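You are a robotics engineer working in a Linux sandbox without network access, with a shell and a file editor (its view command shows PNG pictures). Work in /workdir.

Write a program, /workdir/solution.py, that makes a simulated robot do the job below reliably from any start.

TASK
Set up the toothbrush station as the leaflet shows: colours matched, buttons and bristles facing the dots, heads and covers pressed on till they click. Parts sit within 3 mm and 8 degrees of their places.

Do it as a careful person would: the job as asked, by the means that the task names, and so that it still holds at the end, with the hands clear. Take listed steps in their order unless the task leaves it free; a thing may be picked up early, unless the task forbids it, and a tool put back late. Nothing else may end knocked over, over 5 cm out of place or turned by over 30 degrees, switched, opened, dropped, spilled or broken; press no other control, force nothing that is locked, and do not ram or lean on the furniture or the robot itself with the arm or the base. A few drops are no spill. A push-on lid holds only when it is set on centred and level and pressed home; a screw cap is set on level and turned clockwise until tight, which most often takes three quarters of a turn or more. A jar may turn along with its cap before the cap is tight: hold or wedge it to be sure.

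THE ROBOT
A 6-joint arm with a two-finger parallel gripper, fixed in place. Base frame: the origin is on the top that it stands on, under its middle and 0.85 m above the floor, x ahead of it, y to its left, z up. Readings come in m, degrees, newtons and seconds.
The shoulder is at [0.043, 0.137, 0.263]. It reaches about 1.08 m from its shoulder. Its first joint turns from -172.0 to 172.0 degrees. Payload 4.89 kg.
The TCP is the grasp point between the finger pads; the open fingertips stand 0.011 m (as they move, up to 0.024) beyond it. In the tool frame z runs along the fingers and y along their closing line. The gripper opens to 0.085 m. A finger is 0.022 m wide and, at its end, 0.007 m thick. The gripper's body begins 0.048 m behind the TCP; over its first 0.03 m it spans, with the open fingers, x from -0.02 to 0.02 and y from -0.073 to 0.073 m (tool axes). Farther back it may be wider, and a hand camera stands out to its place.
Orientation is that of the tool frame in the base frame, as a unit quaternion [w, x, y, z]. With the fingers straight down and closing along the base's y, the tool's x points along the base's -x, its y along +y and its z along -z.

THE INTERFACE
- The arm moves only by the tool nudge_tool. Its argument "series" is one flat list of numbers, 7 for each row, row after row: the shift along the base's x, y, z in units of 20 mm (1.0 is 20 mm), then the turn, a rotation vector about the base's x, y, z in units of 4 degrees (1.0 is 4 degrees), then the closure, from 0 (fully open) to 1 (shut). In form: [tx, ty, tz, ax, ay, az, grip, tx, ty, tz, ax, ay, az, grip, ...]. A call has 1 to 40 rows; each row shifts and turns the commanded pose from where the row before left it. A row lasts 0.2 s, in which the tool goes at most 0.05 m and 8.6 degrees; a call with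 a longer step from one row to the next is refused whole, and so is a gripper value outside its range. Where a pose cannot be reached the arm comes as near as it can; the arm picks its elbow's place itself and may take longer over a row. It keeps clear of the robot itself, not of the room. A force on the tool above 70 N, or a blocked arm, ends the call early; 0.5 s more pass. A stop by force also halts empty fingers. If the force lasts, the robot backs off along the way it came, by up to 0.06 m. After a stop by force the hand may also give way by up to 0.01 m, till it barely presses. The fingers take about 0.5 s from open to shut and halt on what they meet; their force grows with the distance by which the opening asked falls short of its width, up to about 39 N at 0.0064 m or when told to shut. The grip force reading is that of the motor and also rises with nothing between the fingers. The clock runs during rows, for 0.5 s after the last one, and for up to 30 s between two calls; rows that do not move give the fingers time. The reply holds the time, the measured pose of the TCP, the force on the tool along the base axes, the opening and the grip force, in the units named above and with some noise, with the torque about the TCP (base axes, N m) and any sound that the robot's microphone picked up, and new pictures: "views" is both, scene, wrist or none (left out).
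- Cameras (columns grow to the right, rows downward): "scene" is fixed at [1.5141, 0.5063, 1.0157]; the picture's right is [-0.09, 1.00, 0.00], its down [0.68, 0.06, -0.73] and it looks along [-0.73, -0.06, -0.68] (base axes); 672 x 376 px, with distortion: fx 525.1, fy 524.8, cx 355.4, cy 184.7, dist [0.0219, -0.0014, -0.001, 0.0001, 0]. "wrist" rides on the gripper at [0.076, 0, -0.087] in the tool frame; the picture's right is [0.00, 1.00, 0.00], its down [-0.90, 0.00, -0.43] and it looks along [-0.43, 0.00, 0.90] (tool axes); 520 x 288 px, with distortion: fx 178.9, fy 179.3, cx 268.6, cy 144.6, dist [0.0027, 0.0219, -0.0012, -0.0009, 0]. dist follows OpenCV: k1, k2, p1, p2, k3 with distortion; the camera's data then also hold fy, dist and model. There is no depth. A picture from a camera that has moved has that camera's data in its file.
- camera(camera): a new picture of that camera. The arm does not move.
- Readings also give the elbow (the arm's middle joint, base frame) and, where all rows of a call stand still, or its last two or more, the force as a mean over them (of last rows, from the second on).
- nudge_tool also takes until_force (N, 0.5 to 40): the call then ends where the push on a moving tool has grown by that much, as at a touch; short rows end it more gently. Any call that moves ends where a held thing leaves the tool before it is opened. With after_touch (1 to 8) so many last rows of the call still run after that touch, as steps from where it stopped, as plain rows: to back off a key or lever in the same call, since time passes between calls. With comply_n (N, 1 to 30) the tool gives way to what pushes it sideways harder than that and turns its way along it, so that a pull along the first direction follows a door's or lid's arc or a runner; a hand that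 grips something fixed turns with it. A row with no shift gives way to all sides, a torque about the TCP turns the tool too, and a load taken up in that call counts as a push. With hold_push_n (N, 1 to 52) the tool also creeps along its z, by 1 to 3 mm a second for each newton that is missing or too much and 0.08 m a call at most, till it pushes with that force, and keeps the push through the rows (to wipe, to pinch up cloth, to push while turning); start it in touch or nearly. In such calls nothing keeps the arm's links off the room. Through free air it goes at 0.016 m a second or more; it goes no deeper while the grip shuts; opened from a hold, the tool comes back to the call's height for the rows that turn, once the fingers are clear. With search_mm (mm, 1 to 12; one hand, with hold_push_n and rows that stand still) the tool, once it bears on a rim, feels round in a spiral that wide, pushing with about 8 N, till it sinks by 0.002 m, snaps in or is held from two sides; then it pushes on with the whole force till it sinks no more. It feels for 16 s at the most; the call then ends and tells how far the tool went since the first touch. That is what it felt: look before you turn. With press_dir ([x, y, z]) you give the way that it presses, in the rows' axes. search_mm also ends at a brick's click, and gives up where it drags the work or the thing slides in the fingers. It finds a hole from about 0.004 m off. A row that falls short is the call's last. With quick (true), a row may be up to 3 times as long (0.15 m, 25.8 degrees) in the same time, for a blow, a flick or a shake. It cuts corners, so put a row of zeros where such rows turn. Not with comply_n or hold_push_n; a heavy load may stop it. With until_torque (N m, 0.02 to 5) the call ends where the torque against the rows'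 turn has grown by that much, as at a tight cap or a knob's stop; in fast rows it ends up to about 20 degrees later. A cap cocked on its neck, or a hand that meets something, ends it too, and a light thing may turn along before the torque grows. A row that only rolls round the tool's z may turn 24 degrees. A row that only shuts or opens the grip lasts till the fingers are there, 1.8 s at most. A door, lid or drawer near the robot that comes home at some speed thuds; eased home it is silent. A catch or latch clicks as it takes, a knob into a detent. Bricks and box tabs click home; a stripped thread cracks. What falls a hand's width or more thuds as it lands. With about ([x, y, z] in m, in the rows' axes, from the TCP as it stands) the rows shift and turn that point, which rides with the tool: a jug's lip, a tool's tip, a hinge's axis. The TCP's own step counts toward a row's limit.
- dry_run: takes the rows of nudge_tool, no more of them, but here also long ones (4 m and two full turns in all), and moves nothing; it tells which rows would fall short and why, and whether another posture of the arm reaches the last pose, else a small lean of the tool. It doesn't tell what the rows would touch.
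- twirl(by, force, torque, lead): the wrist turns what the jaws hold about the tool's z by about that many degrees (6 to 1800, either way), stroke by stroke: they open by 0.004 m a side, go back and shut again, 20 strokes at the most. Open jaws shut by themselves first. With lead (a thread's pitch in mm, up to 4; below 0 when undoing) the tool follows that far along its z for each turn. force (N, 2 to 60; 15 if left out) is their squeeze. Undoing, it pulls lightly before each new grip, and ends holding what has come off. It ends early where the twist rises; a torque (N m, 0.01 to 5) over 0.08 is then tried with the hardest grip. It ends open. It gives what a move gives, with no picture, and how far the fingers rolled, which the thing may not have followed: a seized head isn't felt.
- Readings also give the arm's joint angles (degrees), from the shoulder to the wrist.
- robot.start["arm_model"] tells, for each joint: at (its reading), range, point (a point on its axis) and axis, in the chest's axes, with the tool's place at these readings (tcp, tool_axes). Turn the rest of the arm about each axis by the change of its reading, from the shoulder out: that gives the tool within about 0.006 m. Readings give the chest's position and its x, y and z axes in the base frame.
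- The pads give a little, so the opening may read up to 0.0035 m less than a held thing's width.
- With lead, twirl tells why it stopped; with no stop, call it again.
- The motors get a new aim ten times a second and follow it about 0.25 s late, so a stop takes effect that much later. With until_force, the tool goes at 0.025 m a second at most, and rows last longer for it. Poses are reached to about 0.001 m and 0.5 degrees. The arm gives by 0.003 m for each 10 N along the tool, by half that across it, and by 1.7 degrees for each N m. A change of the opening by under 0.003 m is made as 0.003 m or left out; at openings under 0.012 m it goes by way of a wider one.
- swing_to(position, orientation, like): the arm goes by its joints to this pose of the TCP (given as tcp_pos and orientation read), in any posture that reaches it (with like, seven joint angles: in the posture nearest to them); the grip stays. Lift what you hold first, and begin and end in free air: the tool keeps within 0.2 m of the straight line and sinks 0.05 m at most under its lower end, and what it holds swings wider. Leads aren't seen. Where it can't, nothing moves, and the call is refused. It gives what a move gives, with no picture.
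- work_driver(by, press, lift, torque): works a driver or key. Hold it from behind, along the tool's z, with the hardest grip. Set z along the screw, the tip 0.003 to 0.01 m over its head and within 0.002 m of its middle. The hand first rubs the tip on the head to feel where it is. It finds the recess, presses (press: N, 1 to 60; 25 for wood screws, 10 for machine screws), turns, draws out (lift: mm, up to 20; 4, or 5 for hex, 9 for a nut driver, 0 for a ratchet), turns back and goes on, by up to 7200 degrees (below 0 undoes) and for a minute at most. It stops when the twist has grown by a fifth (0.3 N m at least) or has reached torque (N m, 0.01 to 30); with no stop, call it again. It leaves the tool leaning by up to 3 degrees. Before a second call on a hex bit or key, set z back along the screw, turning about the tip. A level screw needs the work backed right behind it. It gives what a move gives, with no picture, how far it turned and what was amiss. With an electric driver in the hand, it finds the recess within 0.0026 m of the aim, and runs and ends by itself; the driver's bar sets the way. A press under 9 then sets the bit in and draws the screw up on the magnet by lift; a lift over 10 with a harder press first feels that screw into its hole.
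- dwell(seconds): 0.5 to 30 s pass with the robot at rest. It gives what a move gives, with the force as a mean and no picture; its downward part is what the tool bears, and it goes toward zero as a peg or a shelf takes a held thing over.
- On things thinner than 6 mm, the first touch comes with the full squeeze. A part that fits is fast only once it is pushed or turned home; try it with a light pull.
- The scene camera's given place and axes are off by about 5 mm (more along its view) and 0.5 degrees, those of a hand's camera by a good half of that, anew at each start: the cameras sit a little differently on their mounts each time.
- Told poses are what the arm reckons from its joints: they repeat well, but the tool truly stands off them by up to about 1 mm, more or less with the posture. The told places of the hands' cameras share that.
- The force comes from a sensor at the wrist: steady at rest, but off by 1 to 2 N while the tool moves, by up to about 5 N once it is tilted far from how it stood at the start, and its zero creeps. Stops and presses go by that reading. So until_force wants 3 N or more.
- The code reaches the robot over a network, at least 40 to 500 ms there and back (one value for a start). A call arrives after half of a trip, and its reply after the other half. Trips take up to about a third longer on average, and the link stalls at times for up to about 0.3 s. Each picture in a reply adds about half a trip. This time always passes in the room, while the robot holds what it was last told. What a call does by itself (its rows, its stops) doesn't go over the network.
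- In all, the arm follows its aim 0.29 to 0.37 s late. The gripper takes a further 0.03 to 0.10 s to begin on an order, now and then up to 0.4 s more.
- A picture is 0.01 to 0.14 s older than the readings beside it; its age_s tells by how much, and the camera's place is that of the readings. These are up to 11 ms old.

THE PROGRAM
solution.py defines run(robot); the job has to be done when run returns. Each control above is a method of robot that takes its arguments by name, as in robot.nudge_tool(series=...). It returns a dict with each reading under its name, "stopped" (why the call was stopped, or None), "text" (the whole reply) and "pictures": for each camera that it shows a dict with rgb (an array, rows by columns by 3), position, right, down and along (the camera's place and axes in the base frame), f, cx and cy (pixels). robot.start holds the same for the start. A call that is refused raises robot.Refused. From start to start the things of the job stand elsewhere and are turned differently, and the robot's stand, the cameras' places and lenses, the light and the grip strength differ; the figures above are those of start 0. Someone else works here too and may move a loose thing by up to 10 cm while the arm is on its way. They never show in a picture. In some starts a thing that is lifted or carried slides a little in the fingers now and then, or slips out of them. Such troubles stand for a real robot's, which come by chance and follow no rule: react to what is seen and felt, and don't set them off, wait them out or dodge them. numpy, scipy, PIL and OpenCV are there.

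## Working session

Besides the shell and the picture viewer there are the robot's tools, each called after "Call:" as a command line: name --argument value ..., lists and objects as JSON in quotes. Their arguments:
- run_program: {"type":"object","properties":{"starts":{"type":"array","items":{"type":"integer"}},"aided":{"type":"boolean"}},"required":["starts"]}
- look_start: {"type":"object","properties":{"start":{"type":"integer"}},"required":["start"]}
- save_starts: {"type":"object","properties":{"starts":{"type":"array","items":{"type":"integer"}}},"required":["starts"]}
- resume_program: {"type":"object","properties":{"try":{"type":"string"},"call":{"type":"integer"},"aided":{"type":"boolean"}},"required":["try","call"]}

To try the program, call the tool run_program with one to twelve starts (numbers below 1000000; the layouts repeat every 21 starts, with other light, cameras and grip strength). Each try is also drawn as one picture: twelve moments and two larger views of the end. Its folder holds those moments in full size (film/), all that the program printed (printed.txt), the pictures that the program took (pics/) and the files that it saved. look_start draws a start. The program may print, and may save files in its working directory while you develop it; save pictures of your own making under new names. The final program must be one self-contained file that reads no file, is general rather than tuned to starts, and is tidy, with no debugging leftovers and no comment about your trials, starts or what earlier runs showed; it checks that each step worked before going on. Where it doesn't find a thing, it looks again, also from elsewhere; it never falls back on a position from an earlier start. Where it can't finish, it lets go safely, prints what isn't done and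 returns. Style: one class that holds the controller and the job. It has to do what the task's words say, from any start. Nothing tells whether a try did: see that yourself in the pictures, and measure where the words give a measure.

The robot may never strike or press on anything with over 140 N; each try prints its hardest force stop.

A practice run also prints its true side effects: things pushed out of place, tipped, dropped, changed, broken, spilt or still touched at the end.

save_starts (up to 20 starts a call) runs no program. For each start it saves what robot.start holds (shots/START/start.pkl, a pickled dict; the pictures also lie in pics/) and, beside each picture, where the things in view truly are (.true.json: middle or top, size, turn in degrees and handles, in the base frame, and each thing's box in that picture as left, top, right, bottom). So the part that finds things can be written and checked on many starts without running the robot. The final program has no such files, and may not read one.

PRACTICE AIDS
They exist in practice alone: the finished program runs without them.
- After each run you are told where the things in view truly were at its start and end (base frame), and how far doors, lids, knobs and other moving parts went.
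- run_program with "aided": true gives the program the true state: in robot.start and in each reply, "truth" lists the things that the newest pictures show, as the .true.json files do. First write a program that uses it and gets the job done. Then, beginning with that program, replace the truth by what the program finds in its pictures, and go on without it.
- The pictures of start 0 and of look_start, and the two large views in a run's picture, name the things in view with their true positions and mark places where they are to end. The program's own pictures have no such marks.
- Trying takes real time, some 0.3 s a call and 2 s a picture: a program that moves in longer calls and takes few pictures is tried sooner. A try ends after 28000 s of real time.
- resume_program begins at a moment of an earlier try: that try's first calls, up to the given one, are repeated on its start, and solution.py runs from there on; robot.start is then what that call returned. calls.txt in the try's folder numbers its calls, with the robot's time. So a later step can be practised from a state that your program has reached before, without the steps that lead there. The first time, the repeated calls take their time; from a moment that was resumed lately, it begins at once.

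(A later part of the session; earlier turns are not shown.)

```bash
cd /workdir; wc -l src/*.py dev/*.py; cat src/00_head.py src/10_arm.py
```

```text
    93 src/00_head.py
   283 src/10_arm.py
    40 src/20_look.py
   290 src/30_vision.py
   159 src/35_find.py
   297 src/40_hands.py
   158 src/50_see.py
   103 src/60_job.py
    36 dev/base.py
    29 dev/cam.py
    32 dev/devtools.py
    25 dev/foot_data.py
   126 dev/foot_dev.py
    19 dev/foot_dry.py
    33 dev/foot_p1.py
    27 dev/foot_show.py
    39 dev/off.py
    16 dev/show.py
    18 dev/truth.py
    43 dev/tune.py
  1866 total
"""Sets up the toothbrush station as its leaflet shows."""
from itertools import product
from types import SimpleNamespace

import cv2
import numpy as np
from scipy import ndimage
from scipy.spatial.transform import Rotation

UP = np.array([0.0, 0.0, 1.0])

# The dock and its deck plate, seen with the dots toward -y: wells and pins as (x, y, radius).
WELLS = {"blue handle": (-0.062, -0.0345, 0.014), "pink handle": (0.0, -0.0345, 0.014),
         "green handle": (0.062, -0.0345, 0.014), "cup": (-0.04, 0.0275, 0.026), "tube": (0.045, 0.0275, 0.015)}
PINS = [(-0.088, -0.004, 0.004), (0.088, -0.004, 0.004)]
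COLOURS = ("blue", "pink", "green")
ROUND = ("cup", "ring", "cover")
PRESSED = ("head", "cover")
COVERS = ("first cover", "second cover", "third cover")
ORDER = ("plate", "cup", "tube", *(f"{colour} {kind}" for kind in ("handle", "ring", "head") for colour in COLOURS), *COVERS)

# The stretch of worktop that is searched, from the middle of the leaflet's foot: left, front, right, back.
BENCH = (-0.45, -0.28, 0.54, 0.17)

# The leaflet's face from the middle of its foot, and the middle of the brown top view printed on it.
LEAFLET = np.eye(4)
LEAFLET[:3, :3] = Rotation.from_euler("x", 65, degrees=True).as_matrix()
LEAFLET_PANEL = (0.1045, 0.0425)

# Paints: hue (degrees) and least saturation in the plane of log R/G and log B/G, and the mix that shows their edges.
PAINTS = {"blue": (137, 0.8, (-0.6, -0.4, 1)), "pink": (29, 0.55, (0.8, -1, 0.2)), "green": (-147, 0.55, (-0.6, 1, -0.4)),
          "red": (-7, 0.7, (1, -0.5, -0.5)), "wood": (-68, 0.5, (0.7, 0.3, -1))}

# The room a thing takes: (from z, to z, half width, half depth or 0 if round, and x, y if off its middle).
# The rack is the tray of the handles, heads and rings; the other tray holds the rest.
BULK = {
    "dock": [(0, 0.034, 0.1, 0.0625)] + [(0.034, 0.047, r, 0, x, y) for x, y, r in PINS],
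    "leaflet": [(0, 0.002, 0.21, 0.001)],
    "rack": [(0, 0.006, 0.11, 0.1)] + [(0, 0.012, 0.002, 0.1, x, 0) for x in (-0.108, 0.108)]
            + [(0, 0.012, 0.11, 0.002, 0, y) for y in (-0.098, 0.098)]
            + [(0, 0.027, 0.018, 0, x, 0.06) for x in (-0.07, 0, 0.07)],
    "tray": [(0, 0.006, 0.15, 0.105), (0, 0.022, 0.019, 0, 0.108, -0.05)]
            + [(0, 0.012, 0.002, 0.105, x, 0) for x in (-0.148, 0.148)]
            + [(0, 0.012, 0.15, 0.002, 0, y) for y in (-0.103, 0.103)]
            + [(0, 0.018, 0.012, 0.06, x, -0.035) for x in (-0.122, 0.038)],
    "plate": [(0, 0.006, 0.1, 0.0625)],
    "cup": [(0, 0.04, 0.0265, 0), (0.04, 0.085, 0.0285, 0)],
    "tube": [(0, 0.055, 0.015, 0), (0.055, 0.09, 0.018, 0.011), (0.09, 0.125, 0.0215, 0.006)],
    "handle": [(0, 0.112, 0.0132, 0), (0.112, 0.139, 0.005, 0)],
    "ring": [(0, 0.008, 0.01, 0)],
    "head": [(0, 0.064, 0.007, 0)],
    "cover": [(0, 0.047, 0.013, 0)],
}

# Where parts are held: (height, width there, turns about the part's axis, pitches from that axis).
ANY_TURN = range(0, 360, 15)
GRIPS = {
    "cup": [(0.066, 0.055, ANY_TURN, (0, 20, 35, 45, 55))],
    "tube": [(0.098, 0.014, (0, 180), (0, 15)), (0.066, 0.026, ANY_TURN, (35, 45, 55, 65))],
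    "handle": [(0.102, 0.0245, ANY_TURN, (0, 45, 55))],
    "ring": [(0.011, 0.02, ANY_TURN, (0, 15)), (0.004, 0.02, ANY_TURN, (45,))],
    "head": [(0.015, 0.0136, ANY_TURN, (0, 45, 55))],
    "cover": [(0.032, 0.026, ANY_TURN, (0, 15, 30, 45, 55, 65))],
}

# Seats: the part that carries it, its height there, how far above that it starts to engage and is surely caught,
# and the most pitch of the hand.
SEATS = {"plate": ("dock", 0.034, 0.013, 0.005, 0), "cup": ("dock", 0.014, 0.026, 0.008, 60),
         "tube": ("dock", 0.014, 0.026, 0.008, 70), "handle": ("dock", 0.014, 0.026, 0.008, 60),
         "ring": ("handle", 0.112, 0.028, 0.004, 20), "head": ("handle", 0.12, 0.02, 0.014, 20),
         "cover": ("handle", 0.1445, 0.04, 0.014, 20)}


class Setback(Exception):
    """A step did not work out."""


class Station:
    def __init__(self, robot):
        self.robot = robot
        self.poses, self.fixtures, self.sounds = {}, {}, []
        self.done, self.clicked, self.lost, self.decoys = [], set(), set(), []
        self.held = self.grasp = self.in_hand = None
        self.bench, self.mount, self.white, self.models = np.eye(4), np.eye(4), np.ones(3), {}
        self.read_arm()
        self.note(robot.start)
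        self.aim, self.closure = self.tool, 0.0
        self.eye = np.linalg.inv(self.tool) @ self.view_of(robot.start["pictures"]["wrist"]).told

    @staticmethod
    def kind(name):
        return name.split()[-1]

    # ------------------------------------------------------------------ geometry

    @staticmethod
    def unit(v):
        v = np.asarray(v, float)
        return v / np.maximum(np.linalg.norm(v, axis=-1, keepdims=True), 1e-12)

    @staticmethod
    def pose(position=(0, 0, 0), rotation=np.eye(3)):
        """A 4x4 pose from a position and a rotation matrix."""
        T = np.eye(4)
        T[:3, :3], T[:3, 3] = rotation, position
        return T

    @staticmethod
    def spin(axis, degrees):
        return Rotation.from_rotvec(np.asarray(axis, float) * np.radians(degrees)).as_matrix()

    @staticmethod
    def moved(T, shift):
        T = T.copy()
        T[..., :3, 3] += shift
        return T

    @staticmethod
    def apply(T, points):
        return np.asarray(points, float) @ T[:3, :3].T + T[:3, 3]

    @staticmethod
    def heading(T):
        return np.degrees(np.arctan2(T[1, 0], T[0, 0]))

    @staticmethod
    def bearing(v):
        return np.degrees(np.arctan2(v[1], v[0]))

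    @staticmethod
    def tilt(T):
        return np.degrees(np.arccos(np.clip(T[2, 2], -1, 1)))

    @staticmethod
    def wrap(degrees):
        return (degrees + 180) % 360 - 180

    def upright(self, position, heading=0.0):
        return self.pose(position, self.spin(UP, heading))

    def hand(self, azimuth, lean=0.0, flip=False):
        """Tool rotation: fingers leaning toward the azimuth, camera behind them unless flipped."""
        R = self.spin(UP, azimuth) @ self.spin([0, 1, 0], 180 - lean)
        return R @ self.spin(UP, 180) if flip else R

    @staticmethod
    def tip(gap):
        """How far the fingertips stand beyond the TCP at an opening."""
        return np.sqrt(0.0572 ** 2 - (gap / 2 - 0.0055) ** 2) - 0.0326

    # ---------------------------------------------------------------- kinematics

    def read_arm(self):
        model = self.robot.start["arm_model"]
        point, axis = np.array(model["point"]), np.array(model["axis"])
        across = lambda v: np.linalg.norm(v - axis[1] * (v @ axis[1]))
        self.hub = point[0] + np.round(self.robot.start["chest position"], 3)
        self.upper, self.fore = across(point[3] - point[1]), across(point[4] - point[3])
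        self.side = (point[5] - point[0]) @ axis[1]
        self.neck = abs((point[6] - point[5]) @ axis[5])
        self.shank = (np.array(model["tcp"]) - point[5]) @ axis[6]
        self.limits = np.delete(np.array(model["range"]), 2, axis=0) + [3, -3]
        self.limits[2] = 12, 163.5
        self.limits[4] = 22, 135

    def solve(self, T):
        """Joint angles (elbow up) of a stack of tool poses; NaN where out of range."""
        z = T[..., :3, 2]
        wrist = T[..., :3, 3] - self.shank * z - self.hub
        with np.errstate(invalid="ignore"):
            pan = np.arctan2(wrist[..., 1], wrist[..., 0]) - np.arcsin(
                self.side / np.hypot(wrist[..., 0], wrist[..., 1]))
            out = np.stack([np.cos(pan), np.sin(pan), 0 * pan], -1)
            left = np.cross(UP, out)
            neck = self.unit(np.cross(z, left))
            end = wrist - self.neck * neck
            r, h = (end * out).sum(-1), end[..., 2]
            elbow = np.arccos((r * r + h * h - self.upper ** 2 - self.fore ** 2) / (2 * self.upper * self.fore))
            lift = np.arctan2(r, h) - np.arctan2(self.fore * np.sin(elbow), self.upper + self.fore * np.cos(elbow))
            pitch = np.arctan2(-neck[..., 2], (neck * out).sum(-1))
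            roll = np.arctan2((T[..., :3, 1] * neck).sum(-1), -(T[..., :3, 0] * neck).sum(-1))
            q = np.degrees(np.stack([pan, lift, elbow, lift + elbow - pitch,
                                     np.arccos((z * left).sum(-1)), roll], -1))
            q[~((q >= self.limits[:, 0]) & (q <= self.limits[:, 1])).all(-1)] = np.nan
        return q

    def forward(self, q):
        """Tool poses of a stack of joint angles, and the balls that fill the arm's links."""
        pan, lift, elbow, bend, yaw, roll = np.radians(q).T[..., None]
        out = np.hstack([np.cos(pan), np.sin(pan), 0 * pan])
        left = np.cross(UP, out)
        ray = lambda angle: np.sin(angle) * out + np.cos(angle) * UP
        joint = self.hub + self.upper * ray(lift)
        end = joint + self.fore * ray(lift + elbow)
        neck = ray(lift + elbow - bend + np.pi / 2)
        z = np.cos(yaw) * left + np.sin(yaw) * np.cross(left, neck)
        x = -np.cos(roll) * neck - np.sin(roll) * np.cross(z, neck)
        wrist = end + self.side * left + self.neck * neck
        T = np.tile(np.eye(4), (len(q), 1, 1))
        T[:, :3] = np.stack([x, np.cross(z, x), z, wrist + self.shank * z], -1)
        links = [(self.hub + self.side * left, joint + self.side * left, 0.06, 8),
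                 (joint + self.side * left, joint, 0.065, 3), (joint, end, 0.047, 10),
                 (end - 0.025 * left, end + self.side * left, 0.044, 5),
                 (end + self.side * left - 0.025 * neck, wrist, 0.044, 4)]
        balls = [np.linspace(a, b, n, axis=1) for a, b, _, n in links]
        return T, np.concatenate(balls, 1), np.concatenate([[r] * n for _, _, r, n in links])

    # ----------------------------------------------------------------- clearance

    def hand_balls(self, gap):
        """Balls (x, y, z, radius in the tool frame) that fill the gripper and its camera."""
        y, z = gap / 2, self.tip(gap)
        hinge = np.array([0, y + 0.024, z - 0.051, 0.012])
        crank = np.array([0, 0.056 + 0.07 * gap, -0.066 - 0.26 * gap, 0.012])
        finger = [[x, y + 0.0035, z - d, 0.0037] for x in (-0.0078, 0, 0.0078) for d in (0.0035, 0.012, 0.021, 0.03)]
        finger += [[0, y + 0.0075, z - d, 0.0068] for d in (0.012, 0.022, 0.032)]
        finger += [[x, y + 0.011, z - 0.046, 0.0115] for x in (-0.007, 0.007)]
        finger += [[x, y / 2 + 0.011, z / 2 - 0.06, 0.0105] for x in (-0.01, 0.01)]
        finger += list(np.linspace(hinge, crank, 4)) + [[0, 0.012, -0.072, 0.024], [0, 0.03, -0.088, 0.02]]
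        body = [[0, 0, -d, 0.042] for d in (0.115, 0.145, 0.175, 0.205, 0.235, 0.265)]
        body += [[0.083, 0, -0.102, 0.026], [0.05, 0, -0.115, 0.016], [-0.043, 0, -0.105, 0.028]]
        return np.vstack([finger, np.array(finger) * [1, -1, 1, 1], body])

    def solids(self, skip=()):
        """What the hand must miss: (pose, half sizes, is round) of the fixtures and of the known parts."""
        found = [solid for name, group in self.fixtures.items() if name not in skip for solid in group]
        for name, T in self.poses.items():
            if name not in skip and name != self.held and name not in self.lost:
                found += [(T @ self.pose([*(at or (0, 0)), (low + high) / 2]), np.array([x, y or x, (high - low) / 2]), not y)
                          for low, high, x, y, *at in BULK[self.kind(name)]]
        return found

    def distance(self, points, skip=()):
        """Distance from points to the nearest solid or the worktop."""
        flat = points.reshape(-1, 3)
        best = flat[:, 2].copy()
        for T, half, is_round in self.solids(skip):
            near = np.flatnonzero(np.abs(flat - T[:3, 3]).max(1) < np.linalg.norm(half) + 0.11)
            d = np.abs((flat[near] - T[:3, 3]) @ T[:3, :3])
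            d = np.stack([np.hypot(d[:, 0], d[:, 1]), d[:, 2]], 1) - half[1:] if is_round else d - half
            best[near] = np.minimum(best[near], np.linalg.norm(np.maximum(d, 0), axis=1) + np.minimum(d.max(1), 0))
        return best.reshape(points.shape[:-1])

    def clearance(self, q, gap, skip=(), load=None):
        """Free space round each ball of the hand, a load and the arm, at each set of joint angles."""
        balls = self.hand_balls(gap) if load is None else np.vstack([self.hand_balls(gap), load])
        good = ~np.isnan(q).any(1)
        T, links, radii = self.forward(q[good])
        points = np.einsum("nij,kj->nki", T[:, :3, :3], balls[:, :3]) + T[:, None, :3, 3]
        free = np.full((len(q), len(balls) + len(radii)), -1.0)
        free[good] = self.distance(np.concatenate([points, links], 1), skip) - np.r_[balls[:, 3], radii + 0.008]
        return free

    def load(self):
        """Balls that fill the held part, in the tool frame."""
        if self.held is None:
            return None
        balls = []
        for low, high, x, y in BULK[self.kind(self.held)]:
            r = max(min(x, y or x, (high - low) / 2), 0.006)
            span = lambda a, b: np.linspace(a + r, b - r, max(1, int(np.ceil((b - a) / (1.6 * r)))))
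            places = [(i, j) for i in span(-x, x) for j in span(-y, y)] if y else [(0, 0)]
            balls += [[i, j, k, r if y else x] for i, j in places for k in span(low, high)]
        balls = np.array(balls)
        return np.c_[self.apply(self.in_hand, balls[:, :3]), balls[:, 3]]

    # -------------------------------------------------------------------- motion

    def note(self, reply):
        self.reading = reply
        w, x, y, z = reply["orientation"]
        self.tool = self.pose(reply["tcp_pos"], Rotation.from_quat([x, y, z, w]).as_matrix())
        self.gap = reply["finger_gap"]
        self.sounds += [line for line in reply["text"].splitlines() if line.startswith("heard")]
        return reply

    def follow(self, path, **options):
        """Command a list of tool poses, one row each; returns why the arm stopped early, or None."""
        path = [T for a, b in zip([self.aim] + path, path) for T in self.segment(a, b, 0.045, 8.2)]
        for first in range(0, len(path), 40):
            rows = []
            for T in path[first:first + 40]:
                turn = Rotation.from_matrix(T[:3, :3] @ self.aim[:3, :3].T).as_rotvec(degrees=True)
                rows += [*((T[:3, 3] - self.aim[:3, 3]) / 0.02), *(turn / 4), self.closure]
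                self.aim = T
            stopped = self.note(self.robot.nudge_tool(series=[round(float(v), 5) for v in rows], **options))["stopped"]
            if stopped or "hold_push_n" in options:
                self.aim = self.pose(self.tool[:3, 3], self.aim[:3, :3] if self.angle_to(self.aim) < 2 else self.tool[:3, :3])
                return stopped
        return None

    def angle_to(self, T):
        return Rotation.from_matrix(T[:3, :3] @ self.tool[:3, :3].T).magnitude() * 180 / np.pi

    def segment(self, start, goal, step, degrees=6):
        """Poses along a straight line, at most a step apart."""
        turn = Rotation.from_matrix(goal[:3, :3] @ start[:3, :3].T).as_rotvec()
        shift = goal[:3, 3] - start[:3, 3]
        n = max(1, int(np.ceil(max(np.linalg.norm(shift) / step, np.degrees(np.linalg.norm(turn)) / degrees) - 1e-6)))
        return [self.pose(start[:3, 3] + shift * k / n, Rotation.from_rotvec(turn * k / n).as_matrix() @ start[:3, :3])
                for k in range(1, n + 1)]

    def glide(self, goal, step=0.015, rest=0, **options):
        """Go straight to a pose and rest there for some rows."""
        return self.follow(self.segment(self.aim, goal, step) + [goal] * rest, **options)

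    def shift(self, by, step=0.015, rest=0, **options):
        return self.glide(self.moved(self.aim, by), step, rest, **options)

    def settle(self, goal, out=UP):
        """Come to rest exactly on a nearby pose: the arm follows a short last step best."""
        for _ in range(2):
            self.follow(self.segment(self.aim, self.moved(goal, 0.005 * out), 0.01) + [goal] * 5)
            self.aim = self.tool
            if np.linalg.norm(self.tool[:3, 3] - goal[:3, 3]) < 0.0005 and self.angle_to(goal) < 0.5:
                break

    def set_gap(self, gap):
        self.closure = float(np.clip(1 - gap / 0.085, 0, 1))
        self.follow([self.aim] * 2)

    def joints(self):
        return np.delete(np.array(self.reading["joint angles"], float), 2)

    def sweep(self, a, b, step=0.03, degrees=7.5):
        """Joint angles from a to b, so close that the tool makes at most one step between them."""
        T = self.forward(np.linspace(a, b, 13))[0]
        turns = Rotation.from_matrix(T[1:, :3, :3] @ T[:-1, :3, :3].transpose(0, 2, 1)).magnitude()
        pace = max(np.linalg.norm(np.diff(T[:, :3, 3], axis=0), axis=1).max() / step,
                   np.degrees(turns.max()) / degrees, np.abs(b - a).max() / 12 / 9)
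        return np.linspace(a, b, int(np.ceil(12 * pace)) + 1)

    def route(self, goal):
        """Joint angles of the corners of a clear way to a tool pose, or None."""
        here, there, load = self.joints(), self.solve(goal[None])[0], self.load()
        if np.isnan(there).any():
            return None
        room = lambda q: self.clearance(q, self.gap, load=load).min(1)
        ends = room(np.array([here, there]))

        def clear(a, b):
            q = self.sweep(a, b, 0.012, 4)
            tool = self.forward(q)[0][:, :3, 3]
            need = np.full(len(q), 0.018)
            for T, start in zip((self.tool, goal), ends):
                need = np.minimum(need, start - 0.002 + 0.15 * np.linalg.norm(tool - T[:3, 3], axis=1))
            return (room(q) >= need).all()

        def escapes(q, T):
            inward = self.unit((self.hub - T[:3, 3]) * [1, 1, 0])
            front = -self.bench[:3, 1]
            shifts = [UP * h + side for h in (0.03, 0.07, 0.12, 0.18, 0.25)
                      for side in (0, inward * h * 0.4, inward * h * 0.9, front * h * 0.5)]
            ways = self.solve(np.array([self.moved(T, s) for s in shifts + [-T[:3, 2] * d for d in (0.05, 0.12)]]))
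            return [q] + [w for w in ways if not np.isnan(w).any() and abs(w[5] - q[5]) < 60 and clear(q, w)]

        if clear(here, there):
            return [here, there]
        ways = [[here, a, b, there] for a in escapes(here, self.tool) for b in escapes(there, goal)]
        ways.sort(key=lambda way: np.linalg.norm(np.diff(self.forward(np.array(way))[0][:, :3, 3], axis=0), axis=1).sum())
        return next((way for way in ways if clear(way[1], way[2])), None)

    def travel(self, goal, rest=2):
        """Go to a tool pose by a clear way; False if there is none."""
        way = self.route(goal)
        if way is None:
            return False
        path = []
        for a, b in zip(way, way[1:]):
            if np.abs(b - a).max() > 0.01:
                leg = list(self.forward(self.sweep(a, b))[0][1:])
                path += leg + leg[-1:]
        stopped = self.follow(path[:-1] + [goal] * (1 + rest))
        if stopped:
            raise Setback("the arm was stopped on its way: " + stopped)
        return True
```

```bash
cd /workdir; cat src/20_look.py src/30_vision.py
```

```text
    # ------------------------------------------------------------------ pictures

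    def snap(self):
        """A picture of the hand's camera, with what the hand was doing."""
        picture = self.robot.camera(camera="wrist")["pictures"]["wrist"]
        return self.view_of(picture)

    def view_of(self, picture):
        told = self.pose(picture["position"], Rotation.from_matrix(
            np.array([picture["right"], picture["down"], picture["along"]]).T).as_matrix())
        return SimpleNamespace(rgb=picture["rgb"], told=told, tool=self.tool, gap=self.gap, load=self.load(), maps={},
                               focal=np.array([picture["f"], picture["fy"]]), dist=picture["dist"],
                               centre=np.array([picture["cx"], picture["cy"]]))

    def look(self, target, count=2, spot=(0.02, 0, 0.06), skip=(), seen=(), leans=(0, 15, 30, 45, 60), prefer=None):
        """Pictures of a point from clear places on different sides; spot is where it lies in the tool frame."""
        eye = self.eye
        hands = np.array([self.hand(self.heading(self.bench) + azimuth, lean, flip) for azimuth in range(0, 360, 15)
                          for lean in leans for flip in (False, True) if lean or not flip])
        scales = np.repeat([1, 1.25, 1.6, 2.1], len(hands))
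        T = np.array([self.pose(target - R @ (eye[:3, 3] + k * (spot - eye[:3, 3])), R)
                      for R, k in zip(np.tile(hands, (4, 1, 1)), scales)])
        q = self.solve(T)
        eyes = (T @ eye)[:, :3, 3]
        sight = self.distance(np.linspace(target, eyes, 16, axis=1)[:, 1:], skip).min(1)
        usable = (self.clearance(q, self.gap, load=self.load()).min(1) > 0.014) & (eyes[:, 2] > target[2] + 0.03)
        rays = self.unit(eyes - target)
        base = 2 * (scales - 1) + (1 + T[:, 2, 2]) + 3 * (sight < 0.004) + (0 if prefer is None else prefer(rays))
        views = []
        while len(views) < count and usable.any():
            cost = base + np.abs(q - self.joints()).max(1) / 150
            for view in [*seen, *views]:
                apart = np.degrees(np.arccos(np.clip(rays @ self.unit(view.told[:3, 3] - target), -1, 1)))
                cost = cost + np.clip(42 - apart, 0, None) / 12
            best = np.argmin(np.where(usable, cost, np.inf))
            usable[best] = False
            if self.travel(T[best], rest=4):
                views.append(self.snap())
        return views

    def balance(self, view):
        """Take the worktop, the brightest wide thing in view, for white."""
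        light = self.linear(view.rgb).reshape(-1, 3)[view.rgb.max(2).ravel() < 250]
        light = light[light.sum(1) > np.percentile(light.sum(1), 80)]
        self.white = np.median(light / light[:, 1:2], axis=0)

    @staticmethod
    def linear(rgb):
        return (rgb.astype(np.float32) / 255) ** 2.2

    def project(self, view, points):
        """Pixels of points; far outside the picture for what the camera cannot see."""
        eye = view.told @ self.mount
        local = (points - eye[:3, 3]) @ eye[:3, :3]
        depth = np.maximum(local[..., 2], 1e-3)
        x, y = np.clip(local[..., 0] / depth, -3, 3), np.clip(local[..., 1] / depth, -3, 3)
        k1, k2, p1, p2, k3 = view.dist
        r = x * x + y * y
        gain = 1 + r * (k1 + r * (k2 + r * k3))
        pixels = np.stack([x * gain + 2 * p1 * x * y + p2 * (r + 2 * x * x),
                           y * gain + p1 * (r + 2 * y * y) + 2 * p2 * x * y], -1) * view.focal + view.centre
        return np.where(local[..., 2:] > 0.02, pixels, -1e3)

    @staticmethod
    def sample(image, pixels, outside=0.0):
        grid = pixels.astype(np.float32).reshape(-1, pixels.shape[-2], 2)
        values = cv2.remap(image, grid, None, cv2.INTER_LINEAR, borderValue=outside)
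        return values.reshape(pixels.shape[:-1] + image.shape[2:])

    def layer(self, view, key):
        """A map worked out from a picture, kept for further use."""
        if key not in view.maps:
            what, _, paint = key.partition(" ")
            view.maps[key] = np.float32(getattr(self, what + "_map")(view, paint))
        return view.maps[key]

    def light_map(self, view, blur):
        light = self.linear(view.rgb) / self.white
        return cv2.GaussianBlur(light / np.percentile(light[..., 1], 85), (0, 0), float(blur))

    def free_map(self, view, what):
        """Where the hand, or its load, leaves the view free."""
        free = np.ones(view.rgb.shape[:2], np.float32)
        balls = self.hand_balls(view.gap) if what == "hand" else view.load
        if balls is not None:
            centres = self.apply(view.tool, balls[:, :3])
            eye = view.told @ self.mount
            depths = (centres - eye[:3, 3]) @ eye[:3, 2]
            for pixel, depth, radius in zip(self.project(view, centres), depths, balls[:, 3]):
                if depth > 0.04 and radius < 0.04:
                    cv2.circle(free, tuple(int(v) for v in pixel), int(view.focal[0] * (radius + 0.003) / depth + 2), 0, -1)
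        return free

    def match_map(self, view, paint):
        """How much each pixel looks like a paint, from 0 to 1."""
        light = self.layer(view, "light 1.3" if paint == "clear" else "light 0.6") + 0.012
        a, b = np.log(light[..., 0] / light[..., 1]), np.log(light[..., 2] / light[..., 1])
        ramp = lambda value, low, high: np.clip((value - low) / (high - low), 0, 1)
        if paint == "dark":
            return ramp(-light[..., 1], -0.42, -0.26) * ramp(-np.hypot(a, b), -0.8, -0.5)
        if paint == "shade":
            return ramp(np.log(light[..., 1]), -3.5, 0.3)
        if paint == "pale":
            return ramp(light[..., 1], 0.15, 0.35) * ramp(-np.hypot(a - 0.02, b + 0.03), -0.2, -0.1)
        if paint == "clear":
            plausible = ramp(b, -0.08, 0.0) * ramp(-b, -0.36, -0.26) * ramp(a, -0.42, -0.3) * ramp(light[..., 1], 0.22, 0.34)
            return ramp(-a - 0.7 * b, 0.0, 0.11) * plausible
        hue, least, _ = PAINTS[paint]
        off = np.abs(self.wrap(np.degrees(np.arctan2(b, a)) - hue))
        return ramp(np.hypot(a, b), 0.6 * least, 1.3 * least) * ramp(-off, -26, -16)

    def edge_map(self, view, paint):
        """A map that drops at the border of a paint."""
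        tone = cv2.GaussianBlur(self.layer(view, "light 0.1") ** (1 / 2.2), (0, 0), 0.6)
        if paint.startswith("not "):
            return -self.layer(view, "edge " + paint[4:])
        if paint == "clear":
            return np.dstack([self.layer(view, "match clear"), 2.2 * np.log(tone[..., 1] + 0.02)])
        if paint in PAINTS:
            return tone @ np.float32(PAINTS[paint][2])
        return tone.mean(2) * (-1 if paint == "dark" else 1)

    # -------------------------------------------------------------- part outlines

    def lathe(self, rows, place=np.eye(4), box=None):
        """Edges of a turned or box-like shape. A row is (z, radius or half sizes, paint of the face that follows)."""
        corners = [np.r_[np.broadcast_to(size, 2), z] for z, size, _ in rows]
        profile, paints, sharp = [], [], []
        for a, b, (_, _, paint) in zip(corners, corners[1:], rows):
            n = int(np.ceil(max(abs(b[2] - a[2]) / 0.003, 1)))
            profile += list(np.linspace(a, b, n, endpoint=False))
            paints += [paint] * n
            sharp += [True] + [False] * (n - 1)
        profile, paints = np.array(profile + corners[-1:]), np.array(paints)
        if box:
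            u, v = (np.linspace(-1, 1, n, endpoint=False) for n in box)
            loop = np.vstack([np.c_[u, -u ** 0], np.c_[v ** 0, v], np.c_[-u, u ** 0], np.c_[-v ** 0, -v]])
        else:
            angles = np.linspace(0, 2 * np.pi, 40, endpoint=False)
            loop = np.c_[np.cos(angles), np.sin(angles)]
        here = self.apply(place, profile[:, None] * np.c_[loop, np.ones(len(loop))])
        ahead = np.roll(here, -1, 1)
        centre = (here[:-1] + here[1:] + ahead[:-1] + ahead[1:]) / 4
        normal = self.unit(np.cross(ahead[:-1] - here[1:], ahead[1:] - here[:-1]))
        paint = np.repeat(paints[:, None], len(loop), 1)
        faces = (centre, normal, paint)
        lengthwise = [(here[:-1] + here[1:]) / 2, here[1:] - here[:-1],
                      *(np.stack([f, np.roll(f, 1, 1)], 2) for f in faces)]
        round_it = [part[sharp[1:]] for part in [(here + ahead)[1:-1] / 2, (ahead - here)[1:-1],
                                                 *(np.stack([f[:-1], f[1:]], 2) for f in faces)]]
        edges = [np.concatenate([a.reshape(-1, *a.shape[2:]), b.reshape(-1, *b.shape[2:])])
                 for a, b in zip(lengthwise, round_it)]
        return edges, (np.linalg.inv(place), profile, bool(box))

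    def shapes(self, name):
        """The painted shapes of a part. No edge is taken from a face painted '' or from beside one painted 'mute'."""
        kind, colour = self.kind(name), name.split()[0]
        at = lambda x, y, z=0.0: self.pose([x, y, z])
        facing = lambda y, z, lean=0.0: self.pose([0, y, z], self.spin([1, 0, 0], 90 - lean))
        slab = lambda half, z, paint, side: [(0, 0, "mute"), (0, half, side), (z, half, paint), (z, 0, "")]
        label = lambda half, paint: [(0, half, ""), (0.0001, half, paint), (0.0001, 0, "")]
        bore = lambda r, z, depth, paint, wall: [(z, r + 0.003, paint), (z, r, wall), (z - depth, r, "")]
        if kind == "dock":
            return [self.lathe(slab((0.0998, 0.0623), 0.034, "dark", "mute"), box=(30, 20))] + [
                self.lathe(bore(r, 0.034, 0.002, "bright", ""), at(x, y)) for x, y, r in WELLS.values()]
        if kind == "plate":
            return [self.lathe(slab((0.1, 0.0625), 0.006, "wood", "mute"), box=(30, 20))] + [
                self.lathe(bore(r, 0.006, 0.003, "wood", "mute"), at(x, y)) for x, y, r in WELLS.values()]
        if kind in ("rack", "tray"):
            return [self.lathe(slab(BULK[kind][0][2:], 0.011, "dark", "dark"), box=(30, 24))]
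        if kind == "leaflet":
            return [self.lathe(slab((0.056, 0.035), 0.0002, "wood", ""), LEAFLET @ at(*LEAFLET_PANEL), box=(16, 10))]
        if kind == "cup":
            return [self.lathe([(0, 0, "any"), (0, 0.0245, "any"), (0.0858, 0.0285, "bright"), (0.0858, 0.0255, ""),
                                (0.004, 0.0215, ""), (0.004, 0, "")])]
        if kind == "tube":
            return [self.lathe([(0, 0, ""), (0, 0.0138, "mute"), (0.016, 0.0138, "red"), (0.0285, 0.0138, "any"),
                                (0.05, (0.0159, 0.0132), "any"), (0.08, (0.0184, 0.0097), "any"),
                                (0.1, (0.02, 0.0053), "any"), (0.125, (0.0215, 0.0004), "any"), (0.125, 0, "")]),
                    self.lathe(label((0.012, 0.018), "red"), facing(-0.0114, 0.0655, 6.8), box=(8, 12))]
        if kind == "handle":
            return [self.lathe([(0, 0, ""), (0, 0.012, ""), (0.003, 0.0132, "mute"), (0.028, 0.0133, colour),
                                (0.076, 0.0131, colour), (0.095, 0.0124, colour), (0.1122, 0.0104, colour),
                                (0.1122, 0.0059, ""), (0.121, 0.0059, ""), (0.121, 0.0017, ""), (0.14, 0.0017, ""),
                                (0.14, 0, "")]),
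                    self.lathe(label((0.0056, 0.0225), "not " + colour), facing(-0.012, 0.068), box=(4, 14))]
        if kind == "ring":
            return [self.lathe([(0, 0.008, colour), (0, 0.01, ""), (0.008, 0.01, colour), (0.008, 0.0063, ""),
                                (0, 0.0063, colour), (0, 0.008, "")])]
        if kind == "head":
            return [self.lathe([(0, 0, ""), (0, 0.0068, ""), (0.0035, 0.0068, colour), (0.0162, 0.0068, "any"),
                                (0.02, 0.0068, "any"), (0.038, 0.0035, "any"), (0.049, 0.0034, ""), (0.052, 0.0034, ""),
                                (0.052, 0, "")]),
                    self.lathe(slab(0.0063, 0.005, "", ""), facing(0.0037, 0.0576)),
                    self.lathe([(0, 0, ""), (0, 0.0056, colour), (0.0058, 0.0056, colour), (0.0058, 0, "")],
                               facing(-0.0013, 0.0576))]
        return [self.lathe([(0, 0, "clear"), (0, 0.0125, "clear"), (0.042, 0.0129, "clear"), (0.045, 0.0117, "clear"),
                            (0.047, 0.009, "clear"), (0.047, 0, "")])]

    def model(self, name):
        if name not in self.models:
            edges, bodies = zip(*self.shapes(name))
            self.models[name] = [np.concatenate(parts) for parts in zip(*edges)], bodies
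        return self.models[name]

    def inside(self, name, points):
        """Which points, in the part's frame, lie within its round shapes."""
        hit = np.zeros(points.shape[:-1], bool)
        for inverse, profile, is_box in [] if name in ("dock", "plate") else self.model(name)[1]:
            if is_box:
                continue
            p = self.apply(inverse, points)
            top = np.argmax(profile[:, 2]) + 1
            within = lambda wall, margin: sum((p[..., k] / np.maximum(
                np.interp(p[..., 2], wall[:, 2], wall[:, k], 0, 0) + margin, 1e-6)) ** 2 for k in (0, 1)) < 1
            hollow = within(profile[:top - 1:-1], 0.0003) if self.kind(name) in ("ring", "cup") else False
            hit |= within(profile[:top], -0.0004) & ~np.array(hollow)
        return hit

    def outline(self, name, T, view):
        """The borders of a part's paints that a picture should show: points, pixels, outward directions, paints."""
        points, tangents, centres, normals, paints = self.model(name)[0]
        eye = (view.told @ self.mount)[:3, 3]
        local_eye = self.apply(np.linalg.inv(T), eye)
        front = np.einsum("nkj,nj->nk", normals, local_eye - points) > 0
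        shown = np.where(front, paints, "")
        rank = (shown != "") * 1 + ((shown != "") & (shown != "any"))
        keep = np.flatnonzero((shown[:, 0] != shown[:, 1]) & (shown != "mute").all(1))
        side = rank[keep].argmax(1)
        points, tangents, paints = points[keep], self.unit(tangents[keep]), shown[keep, side]
        inward = self.unit(centres[keep, side] - points)
        rays = points[:, None] + self.unit(local_eye - points)[:, None] * np.geomspace(0.0015, 0.09, 16)[:, None]
        hidden = self.inside(name, rays).any(1)
        hidden |= (self.distance(self.apply(T, rays[:, ::2]), (name, "rack", "tray", "clutter")) < -0.0015).any(1)
        pixels, along, within = (self.project(view, self.apply(T, points + d)) for d in (0, 2e-4 * tangents, 2e-4 * inward))
        outward = self.unit((along - pixels)[:, ::-1] * [1, -1])
        outward *= np.sign(((pixels - within) * outward).sum(1))[:, None]
        points = self.apply(T, points)
        in_tool = self.apply(np.linalg.inv(view.tool), points)
        free = (np.abs(in_tool[:, 1]) < view.gap / 2 + 0.001) & (in_tool[:, 2] > -0.025) & (name == self.held)
        if len(points):
            free |= self.sample(self.layer(view, "free hand"), pixels) > 0.99
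            free &= (self.sample(self.layer(view, "free load"), pixels) > 0.99) | (name == self.held)
        use = free & ~hidden & (pixels > 5).all(1) & (pixels < np.array(view.rgb.shape[1::-1]) - 6).all(1)
        use &= np.linalg.norm(along - pixels, axis=1) > 0.25 * 2e-4 * view.focal[0] / np.linalg.norm(points - eye, axis=1)
        return points[use], pixels[use], outward[use], paints[use]

    # -------------------------------------------------------------------- fitting

    def find_edges(self, view, pixels, outward, paints, reach):
        """How far out (pixels) each border really lies, and how far that can be trusted."""
        steps = np.arange(-reach - 1, reach + 1.01, 0.5)
        grid = pixels[:, None] + steps[:, None] * outward[:, None]
        sideways = outward[:, None, ::-1] * [1, -1]
        offsets, trust = np.zeros(len(pixels)), np.zeros(len(pixels))
        for paint in set(paints):
            these = paints == paint
            image = self.layer(view, "edge " + paint)
            values = sum(self.sample(image, grid[these] + k * sideways[these]) for k in (-1, 0, 1)) / 3
            drop = values[:, :-2] - values[:, 2:]
            if paint == "any":
                drop = np.abs(drop)
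            elif paint == "clear":
                drop = np.maximum(drop[..., 0] + 0.02, 0) * (0.03 + np.minimum(np.abs(drop[..., 1]), 0.15))
            best = np.clip((drop * np.exp(-0.5 * (steps[1:-1] / (reach + 0.5)) ** 2)).argmax(1), 1, drop.shape[1] - 2)
            before, peak, after = (drop[np.arange(len(best)), best + k] for k in (-1, 0, 1))
            fine = np.clip((before - after) / np.minimum(2 * (before + after - 2 * peak), -1e-9), -1, 1)
            offsets[these] = steps[best + 1] + 0.5 * fine
            floor = {"clear": 0.003, "bright": 0.008}.get(paint, 0.015)
            trust[these] = np.clip(peak / max(0.6 * np.median(peak), floor), 0, 1) ** 2 * (0.4 if paint == "any" else 1)
        return offsets, trust

    def fit(self, parts, views, reach=0.005, calibrate=False):
        """Fit outlines to pictures. parts: name -> (pose, axes, leeway along and about these axes).

        Gives each name its pose, the share of its outline that was found, and the number of outline points."""
        names = list(parts)
        poses = {name: parts[name][0].copy() for name in names}
        leeway = np.concatenate([np.array(parts[name][2]) * np.repeat([1, np.pi / 180], 3) for name in names]
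                                + [[0.004] * 3 + [0.007] * 3] * calibrate)
        total, shares = np.zeros(len(leeway)), {}
        for narrow in (1, 1, 0.7, 0.5, 0.35, 0.25, 0.2, 0.15):
            rows, offsets, weights, scales = [], [], [], []
            for k, name in enumerate(names):
                axes, found = parts[name][1], []
                pivot = self.middle(name, poses[name])
                for view in views:
                    points, pixels, outward, paints = self.outline(name, poses[name], view)
                    if len(points) < 4:
                        continue
                    eye = view.told @ self.mount
                    pull = np.stack([((self.project(view, points + d) - pixels) * outward).sum(1)
                                     for d in 1e-5 * np.eye(3)], 1) / 1e-5
                    span = np.round(2 * max(narrow * reach * np.median(np.linalg.norm(pull, axis=1)), 2)) / 2
                    offset, trust = self.find_edges(view, pixels, outward, paints, span)
                    row = np.zeros((len(points), len(leeway)))
                    row[:, 6 * k:6 * k + 6] = np.hstack([pull @ axes, np.cross(points - pivot, pull) @ axes])
                    if calibrate:
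                        row[:, -6:] = -np.hstack([pull @ eye[:3, :3], np.cross(points - eye[:3, 3], pull) @ eye[:3, :3]])
                    rows.append(row * leeway)
                    offsets.append(offset)
                    weights.append(trust * min(1, 60 / len(points)))
                    scales.append(np.full(len(points), 0.3 * span))
                    found.append((np.abs(offset) < 1.1) & (trust > 0.2))
                count = sum(map(len, found))
                shares[name] = (np.concatenate(found).mean() if count >= 20 else 0.0), count
            if not rows:
                break
            rows, offsets, weights, scales = map(np.concatenate, (rows, offsets, weights, scales))
            step = np.zeros(len(leeway))
            for k in range(6):
                weight = weights / (1 + ((offsets - rows @ step) / (scales * max(1, 4 - 1.5 * k))) ** 2)
                step = np.linalg.solve(rows.T @ (rows * weight[:, None]) + np.eye(len(step)),
                                       rows.T @ (offsets * weight) - total)
            total += step
            step = (step * leeway).reshape(-1, 6)
            for name, move in zip(names, step):
                axes, pivot = parts[name][1], self.middle(name, poses[name])
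                turn = Rotation.from_rotvec(axes @ move[3:]).as_matrix()
                poses[name] = self.pose(pivot + axes @ move[:3] - turn @ pivot, turn) @ poses[name]
            if calibrate:
                self.mount = self.mount @ self.pose(step[-1, :3], Rotation.from_rotvec(step[-1, 3:]).as_matrix())
        return {name: SimpleNamespace(pose=poses[name], share=shares[name][0], count=shares[name][1]) for name in names}

    def middle(self, name, T):
        return self.apply(T, [0, 0, max(row[1] for row in BULK[self.kind(name)]) / 2])

    def refine(self, name, T, views, leeway, axes=np.eye(3), reach=0.005):
        return self.fit({name: (T, axes, leeway)}, views, reach)[name]
```

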